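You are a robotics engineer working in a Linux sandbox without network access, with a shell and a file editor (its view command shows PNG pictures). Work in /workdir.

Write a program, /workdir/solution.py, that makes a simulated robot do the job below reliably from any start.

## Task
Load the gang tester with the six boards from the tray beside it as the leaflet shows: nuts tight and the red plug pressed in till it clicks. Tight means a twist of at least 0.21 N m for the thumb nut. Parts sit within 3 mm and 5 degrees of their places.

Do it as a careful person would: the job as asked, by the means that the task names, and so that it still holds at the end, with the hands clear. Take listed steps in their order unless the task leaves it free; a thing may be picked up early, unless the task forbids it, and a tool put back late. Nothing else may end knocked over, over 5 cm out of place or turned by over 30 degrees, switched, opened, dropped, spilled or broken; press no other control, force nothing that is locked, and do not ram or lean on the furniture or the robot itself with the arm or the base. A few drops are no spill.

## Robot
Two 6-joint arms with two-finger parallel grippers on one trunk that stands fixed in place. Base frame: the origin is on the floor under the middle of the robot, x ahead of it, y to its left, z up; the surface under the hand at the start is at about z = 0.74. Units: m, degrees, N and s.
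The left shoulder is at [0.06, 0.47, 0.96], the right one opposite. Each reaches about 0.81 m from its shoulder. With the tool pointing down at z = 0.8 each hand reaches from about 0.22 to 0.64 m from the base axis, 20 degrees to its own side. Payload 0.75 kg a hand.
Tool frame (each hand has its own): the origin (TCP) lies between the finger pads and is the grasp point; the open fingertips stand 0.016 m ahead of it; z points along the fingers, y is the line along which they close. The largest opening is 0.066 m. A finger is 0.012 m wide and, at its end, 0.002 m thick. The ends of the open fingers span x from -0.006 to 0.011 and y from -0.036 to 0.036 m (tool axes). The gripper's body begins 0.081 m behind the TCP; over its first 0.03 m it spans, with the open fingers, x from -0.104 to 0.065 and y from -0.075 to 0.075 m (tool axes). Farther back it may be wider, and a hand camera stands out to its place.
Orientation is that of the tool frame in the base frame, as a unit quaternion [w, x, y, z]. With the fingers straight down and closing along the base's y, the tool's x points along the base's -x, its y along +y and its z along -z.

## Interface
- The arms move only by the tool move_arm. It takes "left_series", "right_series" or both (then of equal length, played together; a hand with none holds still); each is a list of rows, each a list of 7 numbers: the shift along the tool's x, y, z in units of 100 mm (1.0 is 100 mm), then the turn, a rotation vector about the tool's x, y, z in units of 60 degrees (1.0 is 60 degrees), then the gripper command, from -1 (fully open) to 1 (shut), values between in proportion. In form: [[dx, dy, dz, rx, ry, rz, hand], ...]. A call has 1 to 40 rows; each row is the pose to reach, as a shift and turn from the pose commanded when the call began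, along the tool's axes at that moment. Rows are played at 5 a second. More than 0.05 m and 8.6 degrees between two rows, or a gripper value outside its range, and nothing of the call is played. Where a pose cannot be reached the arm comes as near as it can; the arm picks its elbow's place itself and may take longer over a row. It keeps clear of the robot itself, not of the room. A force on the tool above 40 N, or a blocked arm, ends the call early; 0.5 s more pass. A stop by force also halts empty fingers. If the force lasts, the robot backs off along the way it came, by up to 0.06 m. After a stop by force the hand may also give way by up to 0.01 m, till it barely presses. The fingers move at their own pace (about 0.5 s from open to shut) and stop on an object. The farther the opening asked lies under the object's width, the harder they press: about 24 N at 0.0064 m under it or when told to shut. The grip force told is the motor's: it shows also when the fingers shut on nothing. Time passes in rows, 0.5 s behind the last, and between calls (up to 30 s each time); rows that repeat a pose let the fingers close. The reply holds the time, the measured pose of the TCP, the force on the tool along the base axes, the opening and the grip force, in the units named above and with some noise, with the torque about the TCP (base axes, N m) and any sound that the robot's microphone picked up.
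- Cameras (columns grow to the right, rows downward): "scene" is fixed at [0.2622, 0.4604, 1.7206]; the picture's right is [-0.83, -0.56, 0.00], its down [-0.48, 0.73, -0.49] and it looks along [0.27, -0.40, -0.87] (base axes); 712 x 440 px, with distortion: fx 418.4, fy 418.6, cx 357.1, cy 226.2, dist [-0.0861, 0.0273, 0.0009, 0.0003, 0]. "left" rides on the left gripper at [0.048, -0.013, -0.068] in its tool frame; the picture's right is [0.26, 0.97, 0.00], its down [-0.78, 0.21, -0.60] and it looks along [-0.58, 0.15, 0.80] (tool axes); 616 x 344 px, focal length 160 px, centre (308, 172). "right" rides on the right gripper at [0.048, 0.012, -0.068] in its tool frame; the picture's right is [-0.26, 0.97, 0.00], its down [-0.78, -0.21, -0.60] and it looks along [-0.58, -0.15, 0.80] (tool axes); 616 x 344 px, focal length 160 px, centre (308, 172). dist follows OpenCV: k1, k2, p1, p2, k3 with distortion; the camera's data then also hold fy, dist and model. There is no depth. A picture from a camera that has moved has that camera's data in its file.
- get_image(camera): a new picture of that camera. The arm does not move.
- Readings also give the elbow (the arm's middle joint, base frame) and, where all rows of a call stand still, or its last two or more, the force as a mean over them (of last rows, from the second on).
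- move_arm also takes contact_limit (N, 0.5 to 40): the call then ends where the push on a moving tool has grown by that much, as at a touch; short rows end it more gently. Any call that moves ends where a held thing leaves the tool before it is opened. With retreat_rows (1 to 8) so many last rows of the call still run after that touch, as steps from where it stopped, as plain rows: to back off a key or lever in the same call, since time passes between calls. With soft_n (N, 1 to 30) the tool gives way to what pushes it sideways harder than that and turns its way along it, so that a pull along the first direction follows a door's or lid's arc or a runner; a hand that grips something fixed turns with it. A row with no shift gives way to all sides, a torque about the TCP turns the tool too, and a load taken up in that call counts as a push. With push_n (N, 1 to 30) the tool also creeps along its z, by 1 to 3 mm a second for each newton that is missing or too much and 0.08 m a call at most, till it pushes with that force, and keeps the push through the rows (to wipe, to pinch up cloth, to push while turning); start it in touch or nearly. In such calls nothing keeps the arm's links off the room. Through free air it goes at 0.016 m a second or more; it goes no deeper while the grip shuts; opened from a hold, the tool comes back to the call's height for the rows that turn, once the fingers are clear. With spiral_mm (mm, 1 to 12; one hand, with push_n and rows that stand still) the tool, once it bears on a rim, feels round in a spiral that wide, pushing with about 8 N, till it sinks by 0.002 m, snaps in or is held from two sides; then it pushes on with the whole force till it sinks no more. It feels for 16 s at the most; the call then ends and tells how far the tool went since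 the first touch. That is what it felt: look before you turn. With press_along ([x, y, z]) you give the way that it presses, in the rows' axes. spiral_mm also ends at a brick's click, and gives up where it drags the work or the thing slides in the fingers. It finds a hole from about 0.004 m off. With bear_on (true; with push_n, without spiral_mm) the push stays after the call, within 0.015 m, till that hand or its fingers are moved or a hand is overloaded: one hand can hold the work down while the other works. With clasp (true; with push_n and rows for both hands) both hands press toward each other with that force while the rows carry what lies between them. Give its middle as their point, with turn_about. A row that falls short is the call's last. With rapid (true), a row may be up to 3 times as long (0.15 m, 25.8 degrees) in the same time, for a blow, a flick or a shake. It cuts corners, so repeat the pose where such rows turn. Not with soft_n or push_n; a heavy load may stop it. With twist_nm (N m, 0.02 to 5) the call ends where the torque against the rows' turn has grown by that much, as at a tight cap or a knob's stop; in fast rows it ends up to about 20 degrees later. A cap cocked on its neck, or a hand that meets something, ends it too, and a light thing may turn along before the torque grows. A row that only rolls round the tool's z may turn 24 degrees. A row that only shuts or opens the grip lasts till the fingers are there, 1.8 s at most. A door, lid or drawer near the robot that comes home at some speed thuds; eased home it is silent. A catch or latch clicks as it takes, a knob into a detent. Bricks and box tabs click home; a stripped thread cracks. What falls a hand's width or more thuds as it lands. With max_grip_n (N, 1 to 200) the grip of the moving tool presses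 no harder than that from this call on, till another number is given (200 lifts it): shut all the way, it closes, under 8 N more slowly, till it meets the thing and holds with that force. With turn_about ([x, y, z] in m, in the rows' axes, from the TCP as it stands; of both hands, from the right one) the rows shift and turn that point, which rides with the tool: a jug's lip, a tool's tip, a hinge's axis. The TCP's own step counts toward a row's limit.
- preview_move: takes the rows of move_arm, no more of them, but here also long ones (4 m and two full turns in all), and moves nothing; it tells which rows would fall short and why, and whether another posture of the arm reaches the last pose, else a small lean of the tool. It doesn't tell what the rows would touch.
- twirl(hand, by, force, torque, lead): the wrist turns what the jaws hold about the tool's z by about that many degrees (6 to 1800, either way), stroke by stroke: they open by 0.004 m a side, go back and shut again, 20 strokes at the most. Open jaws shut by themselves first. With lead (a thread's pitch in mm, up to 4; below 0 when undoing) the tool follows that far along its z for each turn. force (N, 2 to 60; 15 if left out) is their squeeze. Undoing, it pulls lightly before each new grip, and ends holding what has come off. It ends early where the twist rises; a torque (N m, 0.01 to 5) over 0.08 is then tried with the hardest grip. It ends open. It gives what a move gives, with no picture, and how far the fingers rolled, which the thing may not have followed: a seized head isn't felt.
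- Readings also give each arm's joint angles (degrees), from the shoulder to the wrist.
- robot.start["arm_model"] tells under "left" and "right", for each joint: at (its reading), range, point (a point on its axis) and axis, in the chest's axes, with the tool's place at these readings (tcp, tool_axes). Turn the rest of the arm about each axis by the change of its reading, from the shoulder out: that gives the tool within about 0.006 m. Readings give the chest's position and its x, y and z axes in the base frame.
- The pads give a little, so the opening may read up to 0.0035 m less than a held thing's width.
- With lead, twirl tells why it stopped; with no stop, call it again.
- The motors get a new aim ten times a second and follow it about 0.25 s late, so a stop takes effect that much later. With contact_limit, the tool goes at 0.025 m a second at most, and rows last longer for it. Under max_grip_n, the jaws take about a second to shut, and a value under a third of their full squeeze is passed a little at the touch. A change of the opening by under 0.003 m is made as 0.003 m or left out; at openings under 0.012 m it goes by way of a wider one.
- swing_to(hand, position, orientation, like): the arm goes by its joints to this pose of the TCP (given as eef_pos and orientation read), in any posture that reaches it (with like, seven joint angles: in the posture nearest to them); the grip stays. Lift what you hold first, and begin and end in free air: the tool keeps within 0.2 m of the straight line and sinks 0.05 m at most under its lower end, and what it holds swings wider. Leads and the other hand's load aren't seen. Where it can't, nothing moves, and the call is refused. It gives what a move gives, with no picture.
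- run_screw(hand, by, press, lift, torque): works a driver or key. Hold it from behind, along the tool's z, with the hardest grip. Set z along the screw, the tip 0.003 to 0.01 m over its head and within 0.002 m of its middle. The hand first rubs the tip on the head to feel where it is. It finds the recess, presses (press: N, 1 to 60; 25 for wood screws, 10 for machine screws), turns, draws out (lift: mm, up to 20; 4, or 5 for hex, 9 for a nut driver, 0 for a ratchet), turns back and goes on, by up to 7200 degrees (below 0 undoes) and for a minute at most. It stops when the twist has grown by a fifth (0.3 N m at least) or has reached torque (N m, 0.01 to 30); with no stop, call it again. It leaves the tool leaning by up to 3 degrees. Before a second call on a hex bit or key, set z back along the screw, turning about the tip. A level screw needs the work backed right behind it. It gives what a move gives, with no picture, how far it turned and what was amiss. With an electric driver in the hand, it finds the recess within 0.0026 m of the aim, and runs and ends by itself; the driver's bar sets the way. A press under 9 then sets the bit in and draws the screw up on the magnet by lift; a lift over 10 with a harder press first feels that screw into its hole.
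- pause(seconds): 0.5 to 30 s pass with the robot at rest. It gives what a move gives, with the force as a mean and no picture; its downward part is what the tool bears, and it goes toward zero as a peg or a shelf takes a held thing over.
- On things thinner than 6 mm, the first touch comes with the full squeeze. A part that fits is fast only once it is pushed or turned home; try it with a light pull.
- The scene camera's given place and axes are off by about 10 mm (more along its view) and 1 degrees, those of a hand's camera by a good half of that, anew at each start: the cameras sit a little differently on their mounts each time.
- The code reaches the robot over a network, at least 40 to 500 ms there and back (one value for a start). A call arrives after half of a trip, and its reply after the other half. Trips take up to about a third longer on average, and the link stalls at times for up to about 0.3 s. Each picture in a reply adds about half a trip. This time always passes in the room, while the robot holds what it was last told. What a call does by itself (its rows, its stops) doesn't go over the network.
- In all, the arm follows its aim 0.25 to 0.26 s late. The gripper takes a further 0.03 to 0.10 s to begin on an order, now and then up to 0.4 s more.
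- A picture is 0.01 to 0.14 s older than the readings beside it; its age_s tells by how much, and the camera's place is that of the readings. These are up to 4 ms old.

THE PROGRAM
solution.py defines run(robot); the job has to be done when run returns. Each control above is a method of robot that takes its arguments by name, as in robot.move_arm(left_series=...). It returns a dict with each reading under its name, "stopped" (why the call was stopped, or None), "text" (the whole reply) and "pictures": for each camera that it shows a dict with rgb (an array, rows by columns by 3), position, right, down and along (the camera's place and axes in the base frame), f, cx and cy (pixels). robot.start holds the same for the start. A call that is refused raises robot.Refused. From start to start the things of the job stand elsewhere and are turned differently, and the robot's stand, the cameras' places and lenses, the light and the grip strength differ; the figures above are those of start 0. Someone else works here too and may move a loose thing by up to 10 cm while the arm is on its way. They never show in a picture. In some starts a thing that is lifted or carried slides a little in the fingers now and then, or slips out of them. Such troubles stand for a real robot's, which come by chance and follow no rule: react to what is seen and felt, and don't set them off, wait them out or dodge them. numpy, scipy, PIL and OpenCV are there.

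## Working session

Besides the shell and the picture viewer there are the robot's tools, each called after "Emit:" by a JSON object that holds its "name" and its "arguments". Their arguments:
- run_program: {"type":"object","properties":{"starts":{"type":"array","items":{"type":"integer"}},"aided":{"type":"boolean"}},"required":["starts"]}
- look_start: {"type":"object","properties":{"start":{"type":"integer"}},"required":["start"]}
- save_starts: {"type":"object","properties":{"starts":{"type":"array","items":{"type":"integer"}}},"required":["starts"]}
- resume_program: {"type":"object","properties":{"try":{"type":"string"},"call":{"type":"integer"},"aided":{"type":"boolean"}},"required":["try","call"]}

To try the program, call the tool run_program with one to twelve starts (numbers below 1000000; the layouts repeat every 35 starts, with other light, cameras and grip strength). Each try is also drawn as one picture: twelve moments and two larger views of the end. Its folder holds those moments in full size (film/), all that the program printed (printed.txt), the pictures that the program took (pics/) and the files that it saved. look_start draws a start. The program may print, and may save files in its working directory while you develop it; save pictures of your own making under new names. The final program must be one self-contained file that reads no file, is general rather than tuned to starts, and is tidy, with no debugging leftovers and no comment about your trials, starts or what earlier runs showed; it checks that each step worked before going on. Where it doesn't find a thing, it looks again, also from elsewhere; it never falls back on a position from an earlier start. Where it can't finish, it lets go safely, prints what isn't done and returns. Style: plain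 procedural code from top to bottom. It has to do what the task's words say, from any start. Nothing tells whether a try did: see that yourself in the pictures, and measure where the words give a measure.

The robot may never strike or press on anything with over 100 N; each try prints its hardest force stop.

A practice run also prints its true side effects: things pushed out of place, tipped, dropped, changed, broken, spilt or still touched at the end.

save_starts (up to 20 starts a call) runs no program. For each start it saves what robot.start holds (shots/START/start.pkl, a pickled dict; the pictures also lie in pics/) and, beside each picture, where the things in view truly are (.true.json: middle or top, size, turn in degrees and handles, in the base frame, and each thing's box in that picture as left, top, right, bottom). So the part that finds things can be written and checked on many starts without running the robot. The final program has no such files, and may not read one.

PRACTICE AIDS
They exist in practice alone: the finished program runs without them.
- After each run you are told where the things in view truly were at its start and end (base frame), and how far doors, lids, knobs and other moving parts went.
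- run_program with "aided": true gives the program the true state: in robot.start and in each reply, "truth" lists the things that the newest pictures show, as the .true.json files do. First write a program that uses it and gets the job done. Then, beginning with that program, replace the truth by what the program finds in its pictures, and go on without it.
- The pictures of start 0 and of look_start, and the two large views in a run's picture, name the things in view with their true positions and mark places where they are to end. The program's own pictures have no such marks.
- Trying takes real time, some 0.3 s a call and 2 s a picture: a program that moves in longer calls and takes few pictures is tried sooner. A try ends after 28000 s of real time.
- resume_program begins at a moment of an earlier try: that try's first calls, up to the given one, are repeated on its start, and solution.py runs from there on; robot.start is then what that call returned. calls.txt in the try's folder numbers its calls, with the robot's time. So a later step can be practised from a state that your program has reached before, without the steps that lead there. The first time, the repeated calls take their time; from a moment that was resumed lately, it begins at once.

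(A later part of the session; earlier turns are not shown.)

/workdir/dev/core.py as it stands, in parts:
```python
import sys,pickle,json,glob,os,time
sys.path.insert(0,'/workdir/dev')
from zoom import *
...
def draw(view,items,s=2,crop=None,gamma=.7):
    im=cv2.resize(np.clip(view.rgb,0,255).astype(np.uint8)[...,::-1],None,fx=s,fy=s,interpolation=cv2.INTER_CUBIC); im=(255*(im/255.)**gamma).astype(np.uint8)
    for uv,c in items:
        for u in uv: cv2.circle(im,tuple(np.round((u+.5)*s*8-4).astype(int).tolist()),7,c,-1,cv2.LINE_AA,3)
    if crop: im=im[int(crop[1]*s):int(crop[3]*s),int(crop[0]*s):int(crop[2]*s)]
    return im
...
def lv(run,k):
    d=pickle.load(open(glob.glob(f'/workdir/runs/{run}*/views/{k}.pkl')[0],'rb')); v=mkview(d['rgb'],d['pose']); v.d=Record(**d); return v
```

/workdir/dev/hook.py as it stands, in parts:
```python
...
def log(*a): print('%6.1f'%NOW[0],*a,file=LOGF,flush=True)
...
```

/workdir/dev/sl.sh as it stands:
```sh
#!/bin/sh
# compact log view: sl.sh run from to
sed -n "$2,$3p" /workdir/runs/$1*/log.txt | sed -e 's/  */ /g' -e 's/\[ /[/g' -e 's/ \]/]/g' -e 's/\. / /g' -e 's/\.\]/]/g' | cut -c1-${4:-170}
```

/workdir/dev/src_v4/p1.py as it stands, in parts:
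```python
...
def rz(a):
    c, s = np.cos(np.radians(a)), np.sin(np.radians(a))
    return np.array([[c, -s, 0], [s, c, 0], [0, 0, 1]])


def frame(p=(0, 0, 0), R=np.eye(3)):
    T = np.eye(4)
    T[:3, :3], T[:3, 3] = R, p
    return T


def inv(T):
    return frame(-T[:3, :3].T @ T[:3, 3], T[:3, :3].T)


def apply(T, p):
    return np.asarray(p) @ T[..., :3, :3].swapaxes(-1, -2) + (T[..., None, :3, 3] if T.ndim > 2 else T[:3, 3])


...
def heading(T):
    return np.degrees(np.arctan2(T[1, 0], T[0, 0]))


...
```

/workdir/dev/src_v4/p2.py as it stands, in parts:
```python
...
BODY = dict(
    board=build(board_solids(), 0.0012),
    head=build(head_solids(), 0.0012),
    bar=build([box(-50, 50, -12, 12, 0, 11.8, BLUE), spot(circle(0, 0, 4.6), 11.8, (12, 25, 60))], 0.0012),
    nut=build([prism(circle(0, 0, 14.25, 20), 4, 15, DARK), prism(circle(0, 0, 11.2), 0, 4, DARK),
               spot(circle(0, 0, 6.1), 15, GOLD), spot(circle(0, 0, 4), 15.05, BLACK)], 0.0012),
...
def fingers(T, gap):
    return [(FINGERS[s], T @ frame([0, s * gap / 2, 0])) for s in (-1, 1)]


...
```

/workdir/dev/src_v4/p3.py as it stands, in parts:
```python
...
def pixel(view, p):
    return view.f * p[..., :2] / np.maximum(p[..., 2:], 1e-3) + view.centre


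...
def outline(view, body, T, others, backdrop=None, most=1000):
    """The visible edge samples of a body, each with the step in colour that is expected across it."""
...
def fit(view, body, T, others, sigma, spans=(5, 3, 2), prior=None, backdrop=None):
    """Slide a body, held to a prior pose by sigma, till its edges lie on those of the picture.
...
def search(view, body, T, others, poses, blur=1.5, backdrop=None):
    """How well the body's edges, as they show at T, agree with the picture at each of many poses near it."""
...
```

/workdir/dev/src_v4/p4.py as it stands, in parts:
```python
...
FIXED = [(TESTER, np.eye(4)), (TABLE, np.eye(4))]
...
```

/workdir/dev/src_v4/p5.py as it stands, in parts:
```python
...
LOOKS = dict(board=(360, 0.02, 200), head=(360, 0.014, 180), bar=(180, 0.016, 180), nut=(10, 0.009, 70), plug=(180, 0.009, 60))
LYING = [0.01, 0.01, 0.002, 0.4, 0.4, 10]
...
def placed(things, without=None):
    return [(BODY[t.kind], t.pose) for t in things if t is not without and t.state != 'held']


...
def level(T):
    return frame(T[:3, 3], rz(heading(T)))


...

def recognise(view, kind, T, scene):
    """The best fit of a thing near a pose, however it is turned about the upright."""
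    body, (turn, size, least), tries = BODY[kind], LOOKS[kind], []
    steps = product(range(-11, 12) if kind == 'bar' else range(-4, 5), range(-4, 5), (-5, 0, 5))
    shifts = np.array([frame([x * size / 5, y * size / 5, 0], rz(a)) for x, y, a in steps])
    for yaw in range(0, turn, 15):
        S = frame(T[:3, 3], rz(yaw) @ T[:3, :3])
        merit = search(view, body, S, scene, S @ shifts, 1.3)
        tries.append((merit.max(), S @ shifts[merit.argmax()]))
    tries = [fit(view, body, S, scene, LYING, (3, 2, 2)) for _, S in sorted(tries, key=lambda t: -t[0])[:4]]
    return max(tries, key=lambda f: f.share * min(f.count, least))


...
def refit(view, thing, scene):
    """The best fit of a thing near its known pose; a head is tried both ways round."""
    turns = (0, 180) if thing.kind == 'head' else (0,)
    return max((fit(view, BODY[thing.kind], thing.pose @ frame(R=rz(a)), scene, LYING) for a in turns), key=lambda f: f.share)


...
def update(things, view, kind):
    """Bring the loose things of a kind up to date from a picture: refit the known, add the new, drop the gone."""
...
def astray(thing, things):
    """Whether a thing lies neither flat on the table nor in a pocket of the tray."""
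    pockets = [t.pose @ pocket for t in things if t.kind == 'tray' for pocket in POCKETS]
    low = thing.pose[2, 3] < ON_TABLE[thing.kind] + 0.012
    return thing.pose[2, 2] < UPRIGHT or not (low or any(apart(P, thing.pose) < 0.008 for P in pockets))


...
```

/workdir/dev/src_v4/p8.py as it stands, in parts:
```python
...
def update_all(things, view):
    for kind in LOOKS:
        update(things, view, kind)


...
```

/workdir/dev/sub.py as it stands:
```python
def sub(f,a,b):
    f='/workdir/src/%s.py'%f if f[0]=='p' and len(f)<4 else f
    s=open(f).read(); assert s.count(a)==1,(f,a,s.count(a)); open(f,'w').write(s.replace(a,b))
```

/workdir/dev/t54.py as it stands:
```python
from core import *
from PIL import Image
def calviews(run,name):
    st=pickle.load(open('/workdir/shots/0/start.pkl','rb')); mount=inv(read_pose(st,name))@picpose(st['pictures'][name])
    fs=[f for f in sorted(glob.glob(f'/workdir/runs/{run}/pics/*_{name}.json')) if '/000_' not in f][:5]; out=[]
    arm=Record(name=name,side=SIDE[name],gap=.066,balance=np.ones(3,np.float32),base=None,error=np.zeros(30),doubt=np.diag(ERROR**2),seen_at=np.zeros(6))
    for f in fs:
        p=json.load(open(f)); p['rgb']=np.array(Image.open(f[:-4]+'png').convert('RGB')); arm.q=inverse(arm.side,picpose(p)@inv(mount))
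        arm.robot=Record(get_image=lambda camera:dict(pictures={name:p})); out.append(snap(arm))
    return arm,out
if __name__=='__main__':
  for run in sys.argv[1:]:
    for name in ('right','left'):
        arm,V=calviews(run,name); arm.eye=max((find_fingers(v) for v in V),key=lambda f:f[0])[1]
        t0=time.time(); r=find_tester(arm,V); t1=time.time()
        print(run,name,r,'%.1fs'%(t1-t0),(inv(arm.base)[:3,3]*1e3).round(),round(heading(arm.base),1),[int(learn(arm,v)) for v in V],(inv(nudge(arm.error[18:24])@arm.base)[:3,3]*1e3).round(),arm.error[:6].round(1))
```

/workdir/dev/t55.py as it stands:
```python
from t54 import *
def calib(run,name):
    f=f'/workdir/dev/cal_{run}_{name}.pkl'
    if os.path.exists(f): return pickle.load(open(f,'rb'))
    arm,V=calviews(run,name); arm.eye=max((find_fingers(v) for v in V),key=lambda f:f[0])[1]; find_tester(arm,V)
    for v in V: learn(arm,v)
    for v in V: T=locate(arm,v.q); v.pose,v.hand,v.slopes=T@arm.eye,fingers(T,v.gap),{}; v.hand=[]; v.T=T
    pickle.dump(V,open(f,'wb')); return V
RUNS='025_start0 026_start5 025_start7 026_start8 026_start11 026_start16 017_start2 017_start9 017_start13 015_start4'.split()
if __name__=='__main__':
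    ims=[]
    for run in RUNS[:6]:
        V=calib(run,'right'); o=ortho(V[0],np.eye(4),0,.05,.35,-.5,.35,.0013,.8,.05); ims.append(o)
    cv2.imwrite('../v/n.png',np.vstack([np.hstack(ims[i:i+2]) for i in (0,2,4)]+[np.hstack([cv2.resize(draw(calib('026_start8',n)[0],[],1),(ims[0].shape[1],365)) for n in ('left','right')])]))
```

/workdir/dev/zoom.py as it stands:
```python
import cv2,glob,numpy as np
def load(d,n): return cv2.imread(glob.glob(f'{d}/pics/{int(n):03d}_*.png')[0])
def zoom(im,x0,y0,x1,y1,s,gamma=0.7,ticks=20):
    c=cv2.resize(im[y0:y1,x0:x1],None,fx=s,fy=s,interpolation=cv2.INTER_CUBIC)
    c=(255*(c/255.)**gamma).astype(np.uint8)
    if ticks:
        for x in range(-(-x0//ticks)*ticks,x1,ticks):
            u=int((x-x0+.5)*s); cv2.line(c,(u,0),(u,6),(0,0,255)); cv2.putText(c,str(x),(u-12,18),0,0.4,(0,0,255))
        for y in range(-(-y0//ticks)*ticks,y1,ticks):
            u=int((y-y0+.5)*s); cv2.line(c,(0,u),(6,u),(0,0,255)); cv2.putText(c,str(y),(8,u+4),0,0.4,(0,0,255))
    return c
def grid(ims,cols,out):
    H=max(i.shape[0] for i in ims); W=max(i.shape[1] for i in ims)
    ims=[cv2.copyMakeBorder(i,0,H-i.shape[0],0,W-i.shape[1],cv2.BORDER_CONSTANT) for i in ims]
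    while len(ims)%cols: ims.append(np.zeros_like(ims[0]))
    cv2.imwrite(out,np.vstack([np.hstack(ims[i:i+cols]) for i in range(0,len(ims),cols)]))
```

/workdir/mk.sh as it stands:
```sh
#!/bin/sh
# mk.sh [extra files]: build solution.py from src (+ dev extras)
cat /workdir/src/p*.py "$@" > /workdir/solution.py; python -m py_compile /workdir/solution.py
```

View /workdir/v/n.png

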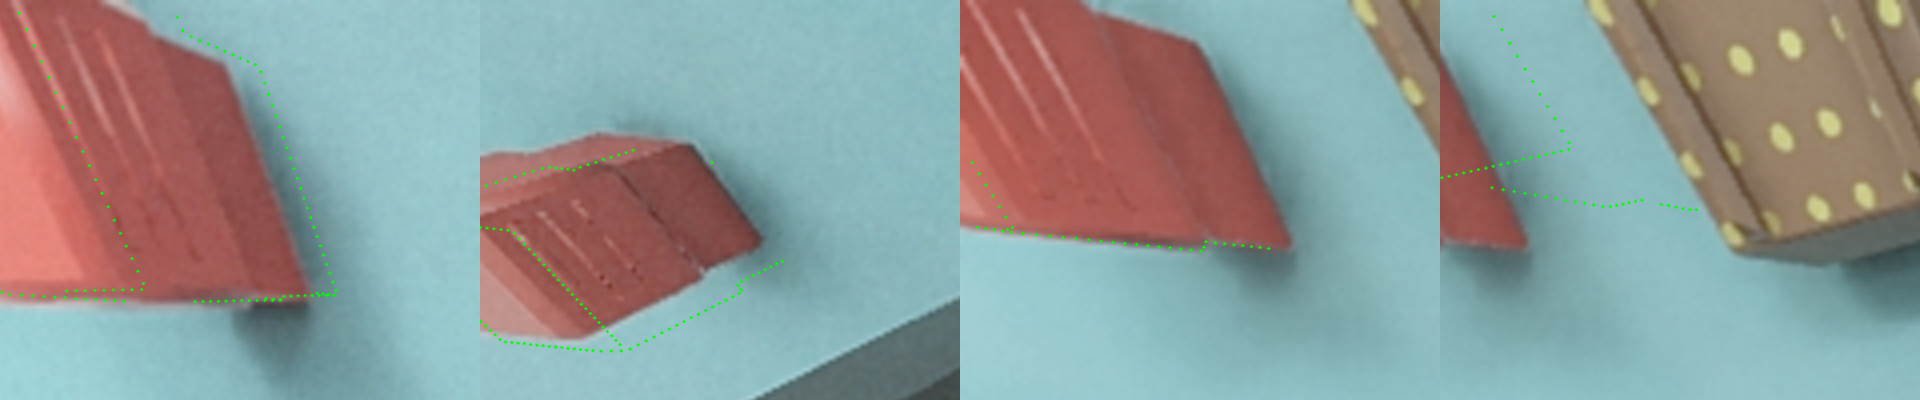

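```bash
cd /workdir/dev; cat > t63.py <<'EOF'
from core import *
import re
t0=time.time()
for run in sys.argv[1:]:
    L=open(glob.glob(f'/workdir/runs/{run}*/log.txt')[0]).read().split('\n')
    ks=[int(L[i-1].split()[2]) for i,l in enumerate(L) if ' update ' in l and ' look ' in L[i-1]]
    out=[]; seen=0
    for k in ks:
        v=lv(run,k); d=v.d; v.hand=fingers(d.T,d.gap)
        things=[Record(kind=a,state=b,pose=c,merit=1,view=None) for a,b,c in d.things]; keep=list(things)
        update_all(things,v); seen+=sum(t.view is v for t in things)
        g=[t.kind for t in keep if t.merit==0]; n=[(t.kind,(t.pose[:2,3]*1e3).round().astype(int).tolist()) for t in things if t.kind!='tray' and not any(t is u for u in keep)]
        if g or n: out.append('%d:-%s+%s'%(k,g,n))
    print(run,len(ks),'seen',seen,*out)
print(time.time()-t0)
EOF
(python t63.py 026_start8 026_start11 > /tmp/a.txt &  python t63.py 026_start5 026_start16 025_start7 > /tmp/b.txt; wait); cat /tmp/a.txt /tmp/b.txt
cat > /tmp/e4.py <<'EOF'
import sys; sys.path.insert(0,'/workdir/dev')
from sub import sub
sub('p5','''def recognise(view, kind, T, scene):
    """The best fit of a thing near a pose, however it is turned about the upright."""
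    body, (turn, size, least), tries = BODY[kind], LOOKS[kind], []
    steps = product(range(-11, 12) if kind == 'bar' else range(-4, 5), range(-4, 5), (-5, 0, 5))
    shifts = np.array([frame([x * size / 5, y * size / 5, 0], rz(a)) for x, y, a in steps])
    for yaw in range(0, turn, 15):
        S = frame(T[:3, 3], rz(yaw) @ T[:3, :3])
        merit = search(view, body, S, scene, S @ shifts, 1.3)
        tries.append((merit.max(), S @ shifts[merit.argmax()]))
    tries = [fit(view, body, S, scene, LYING, (3, 2, 2)) for _, S in sorted(tries, key=lambda t: -t[0])[:4]]
    return max(tries, key=lambda f: f.share * min(f.count, least))
''','''def slid_to_fit(view, kind, T, scene, along, across):
    """The merit and the pose of the best of some shifts and small turns of a thing on its level."""
    step = LOOKS[kind][1] / 5
    poses = T @ np.array([frame([x * step, y * step, 0], rz(a))
                          for x, y, a in product(range(-along, along + 1), range(-across, across + 1), (-5, 0, 5))])
    merit = search(view, BODY[kind], T, scene, poses, 1.3)
    return merit.max(), poses[merit.argmax()]


def recognise(view, kind, T, scene):
    """The best fit of a thing near a pose, however it is turned about the upright."""
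    (turn, _, least), ranges = LOOKS[kind], dict(bar=(11, 4), plug=(8, 8)).get(kind, (4, 4))
    tries = [slid_to_fit(view, kind, frame(T[:3, 3], rz(yaw)), scene, *ranges) for yaw in range(0, turn, 15)]
    tries = [fit(view, BODY[kind], S, scene, LYING, (3, 2, 2)) for _, S in sorted(tries, key=lambda t: -t[0])[:4]]
    return max(tries, key=lambda f: f.share * min(f.count, least))
''')
sub('p5','''    turns = (0, 180) if thing.kind == 'head' else (0,)
    return max((fit(view, BODY[thing.kind], thing.pose @ frame(R=rz(a)), scene, LYING) for a in turns), key=lambda f: f.share)
''','''    starts = [thing.pose] + [thing.pose @ frame(R=rz(180))] * (thing.kind == 'head')
    starts += [slid_to_fit(view, thing.kind, T, scene, 4, 4)[1] for T in starts]
    return max((fit(view, BODY[thing.kind], T, scene, LYING) for T in starts), key=lambda f: f.share * min(f.count, LOOKS[thing.kind][2]))
''')
EOF
python /tmp/e4.py; (python t63.py 026_start8 026_start11 > /tmp/a.txt &  python t63.py 026_start5 026_start16 025_start7 > /tmp/b.txt; wait); cat /tmp/a.txt /tmp/b.txt
```

```text
026_start8 104 seen 129 131:-['plug']+[] 201:-[]+[('plug', [-90, -498])] 203:-[]+[('nut', [246, -95]), ('nut', [224, -149]), ('plug', [269, 35])] 218:-[]+[('board', [257, -51])] 223:-[]+[('board', [260, -50])] 238:-[]+[('board', [253, -49]), ('nut', [226, -143])] 243:-[]+[('nut', [228, -143])] 258:-[]+[('board', [256, -53])] 273:-['nut']+[] 274:-['nut']+[] 276:-[]+[('nut', [180, -329])]
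026_start11 32 seen 90 131:-['plug']+[] 152:-['bar']+[('bar', [-249, -62])]
314.07505321502686
026_start5 30 seen 72
026_start16 35 seen 88 73:-['plug']+[] 102:-['head']+[('head', [-240, -52])] 188:-[]+[('nut', [245, -229])]
025_start7 37 seen 103 63:-['board']+[('board', [-228, 84])]
221.82605624198914
Still running in the background as job /tmp/bash_jobs.1000/b5066c847ad4 (pid 7266).
```

```bash
cat /tmp/a.txt /tmp/b.txt
```

```text
026_start8 104 seen 133 201:-[]+[('plug', [-90, -498])] 203:-[]+[('nut', [246, -95]), ('nut', [224, -149]), ('plug', [269, 35])] 218:-[]+[('board', [257, -51])] 223:-[]+[('board', [260, -50])] 238:-[]+[('board', [253, -49]), ('nut', [226, -143])] 243:-[]+[('nut', [228, -143]), ('plug', [279, 50])] 258:-[]+[('board', [256, -53])] 263:-[]+[('plug', [278, 42])] 273:-['nut']+[] 274:-['nut']+[] 276:-[]+[('nut', [180, -329])]
026_start11 32 seen 91 152:-['bar']+[('bar', [-249, -62])]
309.99665331840515
026_start5 30 seen 72
026_start16 35 seen 89 102:-['head']+[('head', [-240, -52])] 112:-[]+[('plug', [284, -245])] 188:-[]+[('nut', [245, -229])]
025_start7 37 seen 104 63:-['board']+[('board', [-228, 84])]
156.43956303596497
```

```bash
cd /workdir; grep -n "arm.stopped\|arm.torque" src/* dev/hook.py; ./mk.sh dev/hook.py
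```

```text
(no output)
```

Emit:
{"name": "run_program", "arguments": {"starts": [4,9,13,1,3,10], "aided": true}}

```text
start 4: the program ran to its end; ended at 2382 s after 740 calls; force stops 1, the hardest at 40 N; side effects: none; picture: runs/029_start4/film.png
truly, at the start (base frame, m): untested board middle [0.621, 0.397, 0.777], turned -90.0 degrees; probe head middle [0.368, -0.26, 0.751], turned -53.0 degrees; untested board middle [0.621, 0.323, 0.777], turned -90.0 degrees; probe head middle [0.448, -0.248, 0.751], turned -88.0 degrees; untested board middle [0.621, 0.25, 0.777], turned -90.0 degrees; probe head middle [0.363, -0.333, 0.751], turned -90.0 degrees; untested board middle [0.517, 0.397, 0.777], turned -90.0 degrees; probe head middle [0.521, -0.26, 0.751], turned -91.0 degrees; untested board middle [0.517, 0.324, 0.777], turned -90.0 degrees; probe head middle [0.467, -0.379, 0.751], turned -108.0 degrees; untested board middle [0.517, 0.25, 0.777], turned -90.0 degrees; probe head middle [0.546, -0.409, 0.751], turned -112.0 degrees; clamp bar middle [0.646, -0.278, 0.746], turned -89.0 degrees; clamp bar middle [0.662, -0.32, 0.746], turned -89.0 degrees; clamp bar middle [0.689, -0.375, 0.746], turned -75.0 degrees; thumb nut middle [0.634, -0.455, 0.747], turned -91.0 degrees
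truly, at the end (base frame, m): untested board middle [0.541, 0.162, 0.745], turned 82.0 degrees; probe head middle [0.368, -0.26, 0.751], turned -53.0 degrees; untested board middle [0.492, -0.03, 0.797], turned 90.0 degrees; probe head middle [0.448, -0.248, 0.751], turned -88.0 degrees; untested board middle [0.625, -0.111, 0.797], turned -90.0 degrees; probe head middle [0.363, -0.333, 0.751], turned -90.0 degrees; untested board middle [0.491, 0.053, 0.797], turned 90.0 degrees; probe head middle [0.521, -0.26, 0.751], turned -91.0 degrees; untested board middle [0.625, -0.03, 0.797], turned -90.0 degrees; probe head middle [0.467, -0.379, 0.751], turned -108.0 degrees; untested board middle [0.624, 0.052, 0.797], turned -90.0 degrees; probe head middle [0.546, -0.409, 0.751], turned -112.0 degrees; clamp bar middle [0.646, -0.278, 0.746], turned -89.0 degrees; clamp bar middle [0.662, -0.32, 0.746], turned -89.0 degrees; clamp bar middle [0.689, -0.375, 0.746], turned -75.0 degrees; thumb nut middle [0.634, -0.455, 0.747], turned -91.0 degrees
stopped in row 11 (left hand): the held thing left the tool; the commanded pose is now the measured one
stopped in row 1 (right hand): the force on the tool passed its limit at 40 N (the readings are from after the stop); the commanded pose is now the measured one
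no board could be seated
not done: the board at x = 0.066, y = -0.082 of the tester
not done: the board at x = -0.066, y = -0.082 of the tester
not done: the head at x = 0.033, y = 0.000 of the tester
not done: the head at x = -0.033, y = 0.000 of the tester
not done: the head at x = 0.033, y = 0.082 of the tester
not done: the head at x = -0.033, y = 0.082 of the tester
not done: the head at x = 0.033, y = -0.082 of the tester
not done: the head at x = -0.033, y = -0.082 of the tester
not done: the bar at x = 0.000, y = 0.000 of the tester
not done: the bar at x = 0.000, y = 0.082 of the tester
not done: the bar at x = 0.000, y = -0.082 of the tester
not done: the nut at x = 0.000, y = 0.000 of the tester
not done: the nut at x = 0.000, y = 0.082 of the tester
not done: the nut at x = 0.000, y = -0.082 of the tester
not done: the plug at x = -0.060, y = -0.149 of the tester

start 9: the program ran to its end; ended at 330 s after 63 calls; force stops 0; side effects: none; picture: runs/029_start9/film.png
truly, at the start (base frame, m): untested board middle [0.555, 0.354, 0.777], turned -115.0 degrees; probe head middle [0.388, -0.248, 0.751], turned -102.0 degrees; untested board middle [0.524, 0.287, 0.777], turned -115.0 degrees; probe head middle [0.438, -0.326, 0.751], turned -126.0 degrees; untested board middle [0.493, 0.22, 0.777], turned -115.0 degrees; probe head middle [0.384, -0.411, 0.751], turned -75.0 degrees; untested board middle [0.46, 0.397, 0.777], turned -115.0 degrees; probe head middle [0.549, -0.244, 0.751], turned -94.0 degrees; untested board middle [0.429, 0.33, 0.777], turned -115.0 degrees; probe head middle [0.573, -0.335, 0.751], turned -84.0 degrees; untested board middle [0.399, 0.263, 0.777], turned -115.0 degrees; probe head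 middle [0.508, -0.406, 0.751], turned -118.0 degrees; clamp bar middle [0.646, -0.262, 0.746], turned -77.0 degrees; clamp bar middle [0.696, -0.329, 0.746], turned -94.0 degrees; clamp bar middle [0.67, -0.386, 0.746], turned -84.0 degrees; thumb nut middle [0.616, -0.437, 0.747], turned -79.0 degrees
truly, at the end (base frame, m): untested board middle [0.555, 0.354, 0.777], turned -115.0 degrees; probe head middle [0.388, -0.248, 0.751], turned -102.0 degrees; untested board middle [0.524, 0.287, 0.777], turned -115.0 degrees; probe head middle [0.438, -0.326, 0.751], turned -126.0 degrees; untested board middle [0.493, 0.22, 0.777], turned -115.0 degrees; probe head middle [0.384, -0.411, 0.751], turned -75.0 degrees; untested board middle [0.46, 0.397, 0.777], turned -115.0 degrees; probe head middle [0.549, -0.244, 0.751], turned -94.0 degrees; untested board middle [0.429, 0.33, 0.777], turned -115.0 degrees; probe head middle [0.573, -0.335, 0.751], turned -84.0 degrees; untested board middle [0.399, 0.263, 0.777], turned -115.0 degrees; probe head middle [0.508, -0.406, 0.751], turned -118.0 degrees; clamp bar middle [0.646, -0.262, 0.746], turned -77.0 degrees; clamp bar middle [0.696, -0.329, 0.746], turned -94.0 degrees; clamp bar middle [0.67, -0.386, 0.746], turned -84.0 degrees; thumb nut middle [0.616, -0.437, 0.747], turned -79.0 degrees
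no board could be seated
not done: the board at x = 0.066, y = 0.000 of the tester
not done: the board at x = -0.066, y = 0.000 of the tester
not done: the board at x = 0.066, y = 0.082 of the tester
not done: the board at x = -0.066, y = 0.082 of the tester
not done: the board at x = 0.066, y = -0.082 of the tester
not done: the board at x = -0.066, y = -0.082 of the tester
not done: the head at x = 0.033, y = 0.000 of the tester
not done: the head at x = -0.033, y = 0.000 of the tester
not done: the head at x = 0.033, y = 0.082 of the tester
not done: the head at x = -0.033, y = 0.082 of the tester
not done: the head at x = 0.033, y = -0.082 of the tester
not done: the head at x = -0.033, y = -0.082 of the tester
not done: the bar at x = 0.000, y = 0.000 of the tester
not done: the bar at x = 0.000, y = 0.082 of the tester
not done: the bar at x = 0.000, y = -0.082 of the tester
not done: the nut at x = 0.000, y = 0.000 of the tester
not done: the nut at x = 0.000, y = 0.082 of the tester
not done: the nut at x = 0.000, y = -0.082 of the tester
not done: the plug at x = -0.060, y = -0.149 of the tester

start 13: the program ran to its end; ended at 1354 s after 587 calls; force stops 1, the hardest at 40 N; side effects: none; picture: runs/029_start13/film.png
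truly, at the start (base frame, m): untested board middle [0.559, 0.39, 0.777], turned -91.0 degrees; probe head middle [0.393, -0.248, 0.751], turned -74.0 degrees; untested board middle [0.558, 0.316, 0.777], turned -91.0 degrees; probe head middle [0.347, -0.332, 0.751], turned -102.0 degrees; untested board middle [0.558, 0.242, 0.777], turned -91.0 degrees; probe head middle [0.425, -0.412, 0.751], turned -54.0 degrees; untested board middle [0.455, 0.391, 0.777], turned -91.0 degrees; probe head middle [0.522, -0.27, 0.751], turned -97.0 degrees; untested board middle [0.454, 0.317, 0.777], turned -91.0 degrees; probe head middle [0.593, -0.267, 0.751], turned -83.0 degrees; untested board middle [0.454, 0.243, 0.777], turned -91.0 degrees; probe head middle [0.527, -0.336, 0.751], turned -96.0 degrees; clamp bar middle [0.687, -0.27, 0.746], turned -101.0 degrees; clamp bar middle [0.648, -0.333, 0.746], turned -92.0 degrees; clamp bar middle [0.69, -0.382, 0.746], turned -91.0 degrees; thumb nut middle [0.585, -0.438, 0.747], turned -74.0 degrees
truly, at the end (base frame, m): untested board middle [0.624, 0.052, 0.797], turned -90.0 degrees; probe head middle [0.591, -0.112, 0.809], turned -90.0 degrees; untested board middle [0.624, -0.03, 0.797], turned -90.0 degrees; probe head middle [0.525, 0.052, 0.809], turned 90.0 degrees; untested board middle [0.491, 0.053, 0.797], turned 90.0 degrees; probe head middle [0.525, -0.03, 0.809], turned 90.0 degrees; untested board middle [0.625, -0.113, 0.797], turned -90.0 degrees; probe head middle [0.591, -0.03, 0.809], turned -90.0 degrees; untested board middle [0.492, -0.03, 0.797], turned 90.0 degrees; probe head middle [0.591, 0.052, 0.809], turned -90.0 degrees; untested board middle [0.491, -0.112, 0.797],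 turned 90.0 degrees; probe head middle [0.334, 0.166, 0.751], turned 57.0 degrees; clamp bar middle [0.687, -0.27, 0.746], turned -101.0 degrees; clamp bar middle [0.648, -0.333, 0.746], turned -92.0 degrees; clamp bar middle [0.69, -0.382, 0.746], turned -91.0 degrees; thumb nut middle [0.585, -0.438, 0.747], turned -74.0 degrees
stopped in row 5 (right hand): the held thing left the tool; the commanded pose is now the measured one
no room to take a board
stopped in row 1 (right hand): the force on the tool passed its limit at 40 N (the readings are from after the stop); the commanded pose is now the measured one
stopped in row 15 (left hand): the held thing left the tool; the commanded pose is now the measured one
stopped in row 5 (right hand): the held thing left the tool; the commanded pose is now the measured one
stopped in row 6 (left hand): the held thing left the tool; the commanded pose is now the measured one
a head is not where it was
a head is not where it was
a head is not where it was
a head is not where it was
a head is not where it was
a head is not where it was
a head is not where it was
a head is not where it was
a head is not where it was
a head is not where it was
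a head is not where it was
a head is not where it was
a head is not where it was
no head could be seated
not done: the head at x = -0.033, y = -0.082 of the tester
not done: the bar at x = 0.000, y = 0.000 of the tester
not done: the bar at x = 0.000, y = 0.082 of the tester
not done: the bar at x = 0.000, y = -0.082 of the tester
not done: the nut at x = 0.000, y = 0.000 of the tester
not done: the nut at x = 0.000, y = 0.082 of the tester
not done: the nut at x = 0.000, y = -0.082 of the tester
not done: the plug at x = -0.060, y = -0.149 of the tester

start 1: the program ran to its end; ended at 2248 s after 1067 calls; force stops 0; side effects: none; picture: runs/029_start1/film.png
truly, at the start (base frame, m): untested board middle [0.559, 0.357, 0.777], turned -77.0 degrees; probe head middle [0.446, -0.277, 0.751], turned -56.0 degrees; untested board middle [0.576, 0.286, 0.777], turned -77.0 degrees; probe head middle [0.433, -0.36, 0.751], turned -90.0 degrees; untested board middle [0.592, 0.214, 0.777], turned -77.0 degrees; probe head middle [0.425, -0.465, 0.751], turned -69.0 degrees; untested board middle [0.458, 0.335, 0.777], turned -77.0 degrees; probe head middle [0.569, -0.276, 0.751], turned -82.0 degrees; untested board middle [0.474, 0.263, 0.777], turned -77.0 degrees; probe head middle [0.555, -0.353, 0.751], turned -111.0 degrees; untested board middle [0.491, 0.191, 0.777], turned -77.0 degrees; probe head middle [0.517, -0.426, 0.751], turned -76.0 degrees; clamp bar middle [0.696, -0.271, 0.746], turned -95.0 degrees; clamp bar middle [0.664, -0.318, 0.746], turned -90.0 degrees; clamp bar middle [0.718, -0.365, 0.746], turned -90.0 degrees; thumb nut middle [0.631, -0.368, 0.747], turned -107.0 degrees
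truly, at the end (base frame, m): untested board middle [0.625, 0.053, 0.797], turned -90.0 degrees; probe head middle [0.591, 0.052, 0.809], turned -90.0 degrees; untested board middle [0.492, -0.031, 0.797], turned 90.0 degrees; probe head middle [0.591, -0.03, 0.809], turned -90.0 degrees; untested board middle [0.492, -0.112, 0.797], turned 90.0 degrees; probe head middle [0.525, -0.031, 0.809], turned 92.0 degrees; untested board middle [0.624, -0.113, 0.797], turned -90.0 degrees; probe head middle [0.591, -0.112, 0.809], turned -90.0 degrees; untested board middle [0.624, -0.03, 0.797], turned -90.0 degrees; probe head middle [0.525, -0.113, 0.808], turned 92.0 degrees; untested board middle [0.492, 0.052, 0.797], turned 90.0 degrees; probe head middle [0.525, 0.051, 0.808], turned 91.0 degrees; clamp bar middle [0.559, 0.051, 0.822], turned 91.0 degrees; clamp bar middle [0.557, -0.031, 0.822], turned -88.0 degrees; clamp bar middle [0.557, -0.113, 0.822], turned -88.0 degrees; thumb nut middle [0.558, -0.03, 0.835], turned -91.0 degrees
the fingers do not get down beside a board
a bar is not where it was
a bar is not where it was
done: boards, heads and bars seated, nuts tight, plug clicked in

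start 3: the program ran to its end; ended at 470 s after 173 calls; force stops 1, the hardest at 40 N; side effects: none; picture: runs/029_start3/film.png
truly, at the start (base frame, m): untested board middle [0.536, 0.375, 0.777], turned -104.0 degrees; probe head middle [0.368, -0.149, 0.751], turned -109.0 degrees; untested board middle [0.517, 0.303, 0.777], turned -104.0 degrees; probe head middle [0.458, -0.275, 0.751], turned -107.0 degrees; untested board middle [0.499, 0.232, 0.777], turned -104.0 degrees; probe head middle [0.397, -0.385, 0.751], turned -119.0 degrees; untested board middle [0.435, 0.401, 0.777], turned -104.0 degrees; probe head middle [0.535, -0.27, 0.751], turned -96.0 degrees; untested board middle [0.417, 0.329, 0.777], turned -104.0 degrees; probe head middle [0.5, -0.353, 0.751], turned -61.0 degrees; untested board middle [0.398, 0.258, 0.777], turned -104.0 degrees; probe head middle [0.503, -0.436, 0.751], turned -93.0 degrees; clamp bar middle [0.658, -0.265, 0.746], turned -97.0 degrees; clamp bar middle [0.643, -0.328, 0.746], turned -87.0 degrees; clamp bar middle [0.705, -0.379, 0.746], turned -85.0 degrees; thumb nut middle [0.576, -0.434, 0.747], turned -96.0 degrees
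truly, at the end (base frame, m): untested board middle [0.536, 0.375, 0.777], turned -104.0 degrees; probe head middle [0.368, -0.149, 0.751], turned -109.0 degrees; untested board middle [0.35, 0.001, 0.745], turned -90.0 degrees; probe head middle [0.458, -0.275, 0.751], turned -107.0 degrees; untested board middle [0.499, 0.232, 0.777], turned -104.0 degrees; probe head middle [0.397, -0.385, 0.751], turned -119.0 degrees; untested board middle [0.435, 0.401, 0.777], turned -104.0 degrees; probe head middle [0.535, -0.27, 0.751], turned -96.0 degrees; untested board middle [0.417, 0.329, 0.777], turned -104.0 degrees; probe head middle [0.5, -0.353, 0.751], turned -61.0 degrees; untested board middle [0.398, 0.258, 0.777], turned -104.0 degrees; probe head middle [0.503, -0.436, 0.751], turned -93.0 degrees; clamp bar middle [0.658, -0.265, 0.746], turned -97.0 degrees; clamp bar middle [0.643, -0.328, 0.746], turned -87.0 degrees; clamp bar middle [0.705, -0.379, 0.746], turned -85.0 degrees; thumb nut middle [0.576, -0.434, 0.747], turned -96.0 degrees
stopped in row 4 (right hand): the force on the tool passed its limit at 40 N (the readings are from after the stop); the commanded pose is now the measured one
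something is in the way of a board
something is in the way of a board
no board could be seated
not done: the board at x = 0.066, y = 0.000 of the tester
not done: the board at x = -0.066, y = 0.000 of the tester
not done: the board at x = 0.066, y = 0.082 of the tester
not done: the board at x = -0.066, y = 0.082 of the tester
not done: the board at x = 0.066, y = -0.082 of the tester
not done: the board at x = -0.066, y = -0.082 of the tester
not done: the head at x = 0.033, y = 0.000 of the tester
not done: the head at x = -0.033, y = 0.000 of the tester
not done: the head at x = 0.033, y = 0.082 of the tester
not done: the head at x = -0.033, y = 0.082 of the tester
not done: the head at x = 0.033, y = -0.082 of the tester
not done: the head at x = -0.033, y = -0.082 of the tester
not done: the bar at x = 0.000, y = 0.000 of the tester
not done: the bar at x = 0.000, y = 0.082 of the tester
not done: the bar at x = 0.000, y = -0.082 of the tester
not done: the nut at x = 0.000, y = 0.000 of the tester
not done: the nut at x = 0.000, y = 0.082 of the tester
not done: the nut at x = 0.000, y = -0.082 of the tester
not done: the plug at x = -0.060, y = -0.149 of the tester

start 10: the program ran to its end; ended at 905 s after 329 calls; force stops 0; side effects: none; picture: runs/029_start10/film.png
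truly, at the start (base frame, m): untested board middle [0.623, 0.379, 0.777], turned -103.0 degrees; probe head middle [0.477, -0.276, 0.751], turned -100.0 degrees; untested board middle [0.606, 0.307, 0.777], turned -103.0 degrees; probe head middle [0.343, -0.328, 0.751], turned -76.0 degrees; untested board middle [0.589, 0.236, 0.777], turned -103.0 degrees; probe head middle [0.448, -0.393, 0.751], turned -84.0 degrees; untested board middle [0.521, 0.403, 0.777], turned -103.0 degrees; probe head middle [0.573, -0.271, 0.751], turned -111.0 degrees; untested board middle [0.505, 0.331, 0.777], turned -103.0 degrees; probe head middle [0.541, -0.346, 0.751], turned -89.0 degrees; untested board middle [0.488, 0.259, 0.777], turned -103.0 degrees; probe head middle [0.534, -0.419, 0.751], turned -91.0 degrees; clamp bar middle [0.728, -0.269, 0.746], turned -89.0 degrees; clamp bar middle [0.671, -0.324, 0.746], turned -88.0 degrees; clamp bar middle [0.699, -0.383, 0.746], turned -82.0 degrees; thumb nut middle [0.619, -0.443, 0.747], turned -72.0 degrees
truly, at the end (base frame, m): untested board middle [0.493, 0.052, 0.797], turned 90.0 degrees; probe head middle [0.477, -0.276, 0.751], turned -100.0 degrees; untested board middle [0.625, 0.051, 0.797], turned -90.0 degrees; probe head middle [0.343, -0.328, 0.751], turned -76.0 degrees; untested board middle [0.624, -0.112, 0.797], turned -90.0 degrees; probe head middle [0.448, -0.393, 0.751], turned -84.0 degrees; untested board middle [0.492, -0.03, 0.797], turned 90.0 degrees; probe head middle [0.573, -0.271, 0.751], turned -111.0 degrees; untested board middle [0.395, -0.088, 0.745], turned 0.0 degrees; probe head middle [0.541, -0.346, 0.751], turned -89.0 degrees; untested board middle [0.624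, -0.03, 0.797], turned -90.0 degrees; probe head middle [0.534, -0.419, 0.751], turned -91.0 degrees; clamp bar middle [0.728, -0.269, 0.746], turned -89.0 degrees; clamp bar middle [0.671, -0.324, 0.746], turned -88.0 degrees; clamp bar middle [0.699, -0.383, 0.746], turned -82.0 degrees; thumb nut middle [0.619, -0.443, 0.747], turned -72.0 degrees
a board is not where it was
no board could be seated
not done: the board at x = -0.066, y = -0.082 of the tester
not done: the head at x = 0.033, y = 0.000 of the tester
not done: the head at x = -0.033, y = 0.000 of the tester
not done: the head at x = 0.033, y = 0.082 of the tester
not done: the head at x = -0.033, y = 0.082 of the tester
not done: the head at x = 0.033, y = -0.082 of the tester
not done: the head at x = -0.033, y = -0.082 of the tester
not done: the bar at x = 0.000, y = 0.000 of the tester
not done: the bar at x = 0.000, y = 0.082 of the tester
not done: the bar at x = 0.000, y = -0.082 of the tester
not done: the nut at x = 0.000, y = 0.000 of the tester
not done: the nut at x = 0.000, y = 0.082 of the tester
not done: the nut at x = 0.000, y = -0.082 of the tester
not done: the plug at x = -0.060, y = -0.149 of the tester
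```

```bash
cd /workdir; dev/sl.sh 029_start9 1 24 400; echo; dev/sl.sh 029_start3 11 75 150 | grep -v "update\|look"
```

```text
 62.3 update board6 head1 bar3 nut1 plug0 new [] gone [] cpu 23.5
 62.3 update board6 head3 bar3 nut1 plug0 new [] gone [] cpu 9.1
 62.3 update board6 head3 bar3 nut2 plug0 new [] gone [] cpu 16.0
 62.3 update board6 head6 bar3 nut3 plug0 new [] gone [] cpu 9.8
 62.3 update board6 head6 bar3 nut3 plug1 new [] gone [] cpu 8.7
 62.3 update board6 head6 bar3 nut3 plug2 new [] gone [] cpu 18.8
 62.3 update board6 head6 bar3 nut3 plug2 new [] gone [] cpu 6.7
 62.3 update board7 head6 bar3 nut3 plug2 new [] gone [] cpu 5.3
 62.3 update board7 head6 bar3 nut3 plug2 new [] gone [] cpu 7.5
 62.3 update board7 head6 bar3 nut3 plug2 new [] gone [] cpu 11.3
 62.3 [('leaflet', [171.0, -27.0, 0.0, 2.0]), ('stand', [-565.0, 30.0, -740.0, 0.0]), ('board', [-129.0, 361.0, 37.0, -25.0]), ('board', [-34.0, 317.0, 37.0, -25.0]), ('board', [-4.0, 384.0, 37.0, -25.0]), ('board', [-98.0, 428.0, 37.0, -25.0]), ('board', [-65.0, 251.0, 36.0, -25.0]), ('board', [-159.0, 294.0, 36.0, -25.0]), ('head', [-170.0, -218.0, 1.0, -13.0]), ('bar', [137.0, -298.0, -0.0, -4.
 62.3 STATE 0 call 25 cpu 145 real 454
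 62.3 PLAN board None call 25 cpu 3.6
 62.3 SURVEY board
 96.2 travel l [-86 133 261] err [-1.4 -0.3 -1.3 -0 -0.1 -0.1] q [50 20 81 -26 53 -142] cpu 0.1
 96.2 look 1 call 28 True [0.1 0.1 -0.5]
 96.2 update board7 head6 bar3 nut3 plug2 new [] gone [] cpu 18.4
 96.2 PLAN board None call 28 cpu 3.4
 96.2 SURVEY board
 120.9 travel l [-64 151 271] err [-0.8 -1.4 0.1 -0 0.1 -0] q [44 16 86 -20 42 -158] cpu 0.0
 120.9 look 2 call 31 True [0.1 0.1 -0.4]
 120.9 update board7 head6 bar3 nut3 plug2 new [] gone [] cpu 15.6
 120.9 PLAN board None call 31 cpu 2.7
 120.9 SURVEY board

 67.2 [('leaflet', [158.0, 13.0, -0.0, 5.0]), ('stand', [-558.0, 32.0, -738.0, -0.0]), ('board', [-141.0, 360.0, 37.0, -14.0]), ('board', [-123.0, 431
 67.2 STATE 0 call 25 cpu 159 real 500
 67.2 PLAN board l c2.9 p-12 from [-41 334 37 -14] to [-210 110 4 90] call 25 cpu 2.9
 104.5 travel l [-35 333 90] err [0.7 -0.7 -0.1 0.1 -0.2 0.4] q [20 46 63 -1 85 5] cpu 0.3
 109.6 slide l by [-0.5 0 -26.5] err [0.3 -0.1 0.7 0.1 0 -0] F [0.3 -0.1 1.8]
 113.3 slide l by [-0.4 0.2 -18.6] err [0 -0.3 0.1 -0 0 0.1] F [1.8 -0.6 2.6]
 114.6 fingers 0 ->54.8 moved [-0.1 -0 -0.4] F [-0.7 1.8 4.9]
 116.6 load v3 - 0.96/435 slip [-0.1 -0.4 0] off [169.1 222.8 60 -0.1 -0.1 -104.5] up 60.1 Fz -4 TRUE [-41.5 331.8 67] y-104 t0
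 123.0 travel l [-210 116 48] err [0 1.9 1.4 0 -0 -0.2] q [50 35 94 9 46 131] cpu 0.3
 123.0 load v4 - 0.84/487 slip [-0.4 -2.8 1.3] off [-0 1.5 31.6 -1.3 -0.2 0.1] up 32.6 Fz 3 TRUE [-210.5 111.8 37] y0 t2
 125.2 slide l by [0.1 -1.8 -18.5] err [-0.8 0.7 -0.2 -0.1 0 0.2] F [-3.6 4.5 2.2]
 125.2 load v5 - 0.85/487 slip [-0 0.1 0.1] off [-0.7 0.7 12.9 -0.2 -0.1 0.2] up 13.1 Fz 2 TRUE [-210.5 110.8 19] y0 t0
 127.5 slide l by [0.8 -0.8 -15.9] err [0.8 -0.2 2.2 -0.3 -0.3 -0.1] F [-5.4 6.2 6.5]
 130.0 fingers 66 ->65.7 moved [0.1 0 0] F [2 -1.8 -0.4]
 131.7 RELEASED board 0.88/521 [1.1 -0.3 -0.9 0.3 -0.1 -0.1] up -0.7 TRUE [-208.5 108.8 5] y0 t0
 131.7 PLAN board r c10.5 p54 from [-209 110 3 90] to [66 0 56 0] call 44 cpu 1.2
 143.5 travel l [-200 427 263] err [0.7 0.1 0.9 0.1 -0.2 -0] q [16 -18 121 -5 62 -153] cpu 0.3
 149.7 travel r [-209 87 58] err [1 0.3 0.1 -0.1 0.2 -0.2] q [51 46 89 95 32 -121] cpu 0.1
 157.3 slide r by [-2.2 -1.5 -24.6] err [0.5 0.3 -0.3 -0 -0 0] F [-2.8 -2.9 2.5]
 164.1 slide r by [-0.4 -0.3 -17.7] err [0.1 0.1 3.4 0.3 0.4 -0.4] F [-6 -7.7 8.4]
 165.4 fingers 0 ->54.8 moved [0.2 0.5 0.1] F [-4.5 -6.2 7.2]
 167.4 load v9 - 0.67/323 slip [-0.2 0.4 0.5] off [-274.2 108.4 -23.1 -0.2 0.2 89.9] up -23.0 Fz -6 TRUE [-207.5 109.8 34] y0 t0
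 175.9 travel r [44 0 103] err [-1.1 0.5 -0.6 -0.1 0.3 -0.1] q [48 62 44 -55 48 77] cpu 0.4
 175.9 load v10 + 0.61/235 slip [4.5 0.3 -1.8] off [3.5 -1.3 33.6 -0.1 -1.8 -0.9] up 34.9 Fz 1 TRUE [65.5 -0.2 91] y-90 t0
 180.6 slide r by [-3.1 0.8 -19.7] err [-2.3 1.3 0.8 0.1 0 0.1] F [1.1 0.3 2.2]
 180.6 load v11 - 0.72/262 slip [4.1 -0.7 -0.5] off [1.8 2.1 13.1 0.4 -0.5 -0] up 13.6 Fz 2 TRUE [59.5 2.8 71] y-89 t2
 184.2 load v12 - 0.76/191 slip [-3.4 0 1.7] off [-2.9 -1 2.1 0.1 1.6 -0.1] up 3.3 Fz 8 TRUE [58.5 -0.2 60] y-89 t3
 188.6 load v13 - 0.47/109 slip [0 0 0] off [3.5 -0.5 -0.9 0.1 -0.1 -0] up -0.8 Fz 7 TRUE [65.5 -0.2 57] y-89 t0
 192.7 load v14 - 0.59/143 slip [-0.1 0.2 -0.4] off [3.1 -0.8 -0.2 1.5 -0.7 -0.1] up 1.0 Fz 4 TRUE [64.5 -1.2 58] y-89 t1
 196.8 load v15 + 0.63/161 slip [8.4 -1.9 -2.8] off [11.7 -1.5 -1.9 0.7 -3.2 0.2] up 0.7 Fz 3 TRUE [64.5 -1.2 58] y-90 t1
 199.9 TEXT move_arm | right joints allow a turn about the tool's z of: [90.0, -250.0] stops so far: 1, the hardest at 40 N stopped in row 4 (right ha
 200.9 TROUBLE <run_path>.Trouble: stopped in row 4 (right hand): the force on the tool passed its limit at 40 N (the readings are from after the stop
 209.5 travel r [-211 76 56] err [-3.4 -0.1 -1.1 -0.1 0.1 0.5] q [51 44 92 89 30 -116] cpu 0.5
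 209.5 load v16 - 0.74/420 slip [-14.1 5.8 -10.5] off [-280.3 95.8 -13.8 8.3 -8.2 90.4] up -6.2 Fz 2 TRUE [-213.5 96.8 42] y1 t9
 213.6 slide r by [4 17 -21.2] err [-1.3 -1.5 -1.5 -0.2 0.3 0.1] F [-4.8 -6.5 2.3]
 213.6 load v17 - 0.70/458 slip [1.5 -0.7 -0] off [-277.4 109.9 -40.7 -0.2 -0 90.7] up -40.6 Fz 2 TRUE [-210.5 109.8 16] y0 t2
 217.1 slide r by [1.3 0.1 -13.8] err [-0.4 1.4 2.7 0.4 -0.4 0.1] F [-2.9 -3.5 4.3]
 219.5 fingers 66 ->65.7 moved [-0.1 -0.1 0] F [-1.9 -1.1 -0.6]
 221.3 RELEASED board 0.87/531 [-0.2 1.3 0.2 0.5 0.4 -0.5] up 0.8 TRUE [-209.5 110.8 5] y-1 t0
 221.3 PLAN board r c10.3 p54 from [-210 111 4 90] to [66 0 56 0] call 81 cpu 1.1
 226.4 travel r [-210 89 59] err [-1.4 -0.6 -6 -0.3 0.3 -0.1] q [51 46 90 96 31 -121] cpu 0.1
 231.9 slide r by [1.8 1.8 -18.5] err [-0.8 -0.2 -1.3 -0.3 0.2 -0.1] F [-3.9 -4.8 3.6]
 238.3 slide r by [0.7 -0 -16.2] err [0.5 0.3 3.1 0.2 0.3 -0.1] F [-6 -9.6 8.5]
 240.2 fingers 0 ->54.8 moved [1 0.4 -0.1] F [-2.7 -4 5.3]
 242.2 load v21 - 0.60/359 slip [-0.3 -0.1 -0.2] off [-273.1 112.2 -22 -0.1 -0.8 89.1] up -21.5 Fz -7 TRUE [-207.5 112.8 34] y0 t0
 251.3 travel r [44 0 104] err [-1.4 0.4 1.2 0.2 0.1 0] q [48 62 44 -53 48 76] cpu 0.7
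 251.3 load v22 + 0.63/262 slip [4.3 0.1 -1.5] off [2.7 -0.3 33.8 -0 -1.3 -0.9] up 34.8 Fz 3 TRUE [64.5 0.8 91] y-89 t0
 254.0 slide r by [-2.4 -0.1 -20.3] err [-1.5 0.8 0.3 0.3 -0.1 -0.2] F [-0.7 0.8 2]
 254.0 load v23 - 0.78/256 slip [0 -0.4 0.3] off [-1.4 1.4 13.1 0.5 0.1 -0] up 13.4 Fz 2 TRUE [60.5 1.8 71] y-89 t2
 257.7 load v24 - 0.66/271 slip [-0.2 -0 -0.7] off [-0.5 3.1 4.1 0.4 -0.9 0.5] up 5.0 Fz 9 TRUE [61.5 2.8 63] y-88 t1
 261.6 load v25 - 0.70/306 slip [-0.2 0.3 -1] off [-0.7 2.2 3.9 0.1 -1.4 0.9] up 5.0 Fz 10 TRUE [61.5 1.8 63] y-88 t1
 265.5 load v26 - 0.73/282 slip [-0.1 0.1 -0.1] off [-2.4 0.2 3.4 0.1 -0.3 0.6] up 3.7 Fz 8 TRUE [60.5 -0.2 62] y-89 t1
 269.5 load v27 + 0.72/226 slip [-1 0.2 1.8] off [-1 -0.5 2.5 0.1 1.9 0.8] up 4.0 Fz 9 TRUE [62.5 -0.2 60] y-89 t4
 273.9 load v28 - 0.66/166 slip [9.8 -1.9 -2.4] off [11.2 -1.6 -2.3 0.2 -2.5 0.4] up -0.4 Fz 7 TRUE [64.5 -1.2 57] y-90 t0
```

```bash
cd /workdir/dev; cat > t64.py <<'EOF'
from t55 import *
run=sys.argv[1]
A,things,_=pickle.load(open(f'/workdir/runs/{run}/state_0.pkl','rb'))
for t in things:
    if t.kind in('board','plug','tray'): print(t.kind,(t.pose[:3,3]*1e3).round(),round(heading(t.pose)),round(t.merit),astray(t,things) if t.kind!='tray' else '')
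V=calib(run,'right')+calib(run,'left')
T=[t for t in things if t.state=='fixed' and t.kind!='tray']; ims=[]
for i,v in enumerate(V):
    v.hand=fingers(v.T,v.gap); old=list(T)
    for kind in ('board','plug'): update(T,v,kind)
    for t in T:
        if t.kind!='tray' and not any(t is o for o in old):
            sc=FIXED+v.hand+placed(T,t); f=fit(v,BODY[t.kind],t.pose,sc,LYING,(2,))
            print(i,'new',t.kind,(t.pose[:3,3]*1e3).round(),round(heading(t.pose)),'%.2f/%d'%(f.share,f.count),'dist %.2f'%np.linalg.norm(v.pose[:3,3]-t.pose[:3,3]))
            if i>4: 
                uv=pixel(v,apply(inv(v.pose),t.pose[:3,3])); u0=int(np.clip(uv[0]-70,0,616-140)); v0=int(np.clip(uv[1]-50,0,344-100))
                ims.append(draw(v,[(outline(v,BODY[t.kind],t.pose,sc).uv,(0,0,255))],4,(u0,v0,u0+140,v0+100)))
cv2.imwrite('../v/n.png',np.hstack(ims))
EOF
python t64.py 029_start9
```

```text
board [-129.  361.   37.] -25 1819 False
board [-34. 317.  37.] -25 1741 False
board [ -4. 384.  37.] -25 1757 False
board [-98. 428.  37.] -25 1834 False
board [-65. 251.  36.] -25 1415 False
board [-159.  294.   36.] -25 1620 False
plug [ -25. -462.   -0.] 4 462 False
plug [ -27. -432.    0.] 108 41 False
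board [ 206. -175.   36.] 99 160 True
tray [-81. 338.  -0.] -25 1 
0 new board [-129.  359.   35.] -25 0.96/554 dist 0.55
0 new board [-35. 315.  36.] -25 0.97/565 dist 0.51
0 new board [ -4. 382.  36.] -25 0.97/536 dist 0.57
0 new board [-99. 426.  35.] -24 0.96/546 dist 0.60
0 new board [-66. 249.  36.] -25 0.96/474 dist 0.46
0 new board [-160.  292.   36.] -25 0.96/484 dist 0.49
4 new plug [ -25. -462.   -0.] 4 0.93/205 dist 0.36
7 new board [ 204. -175.   36.] 99 0.70/217 dist 0.48
```

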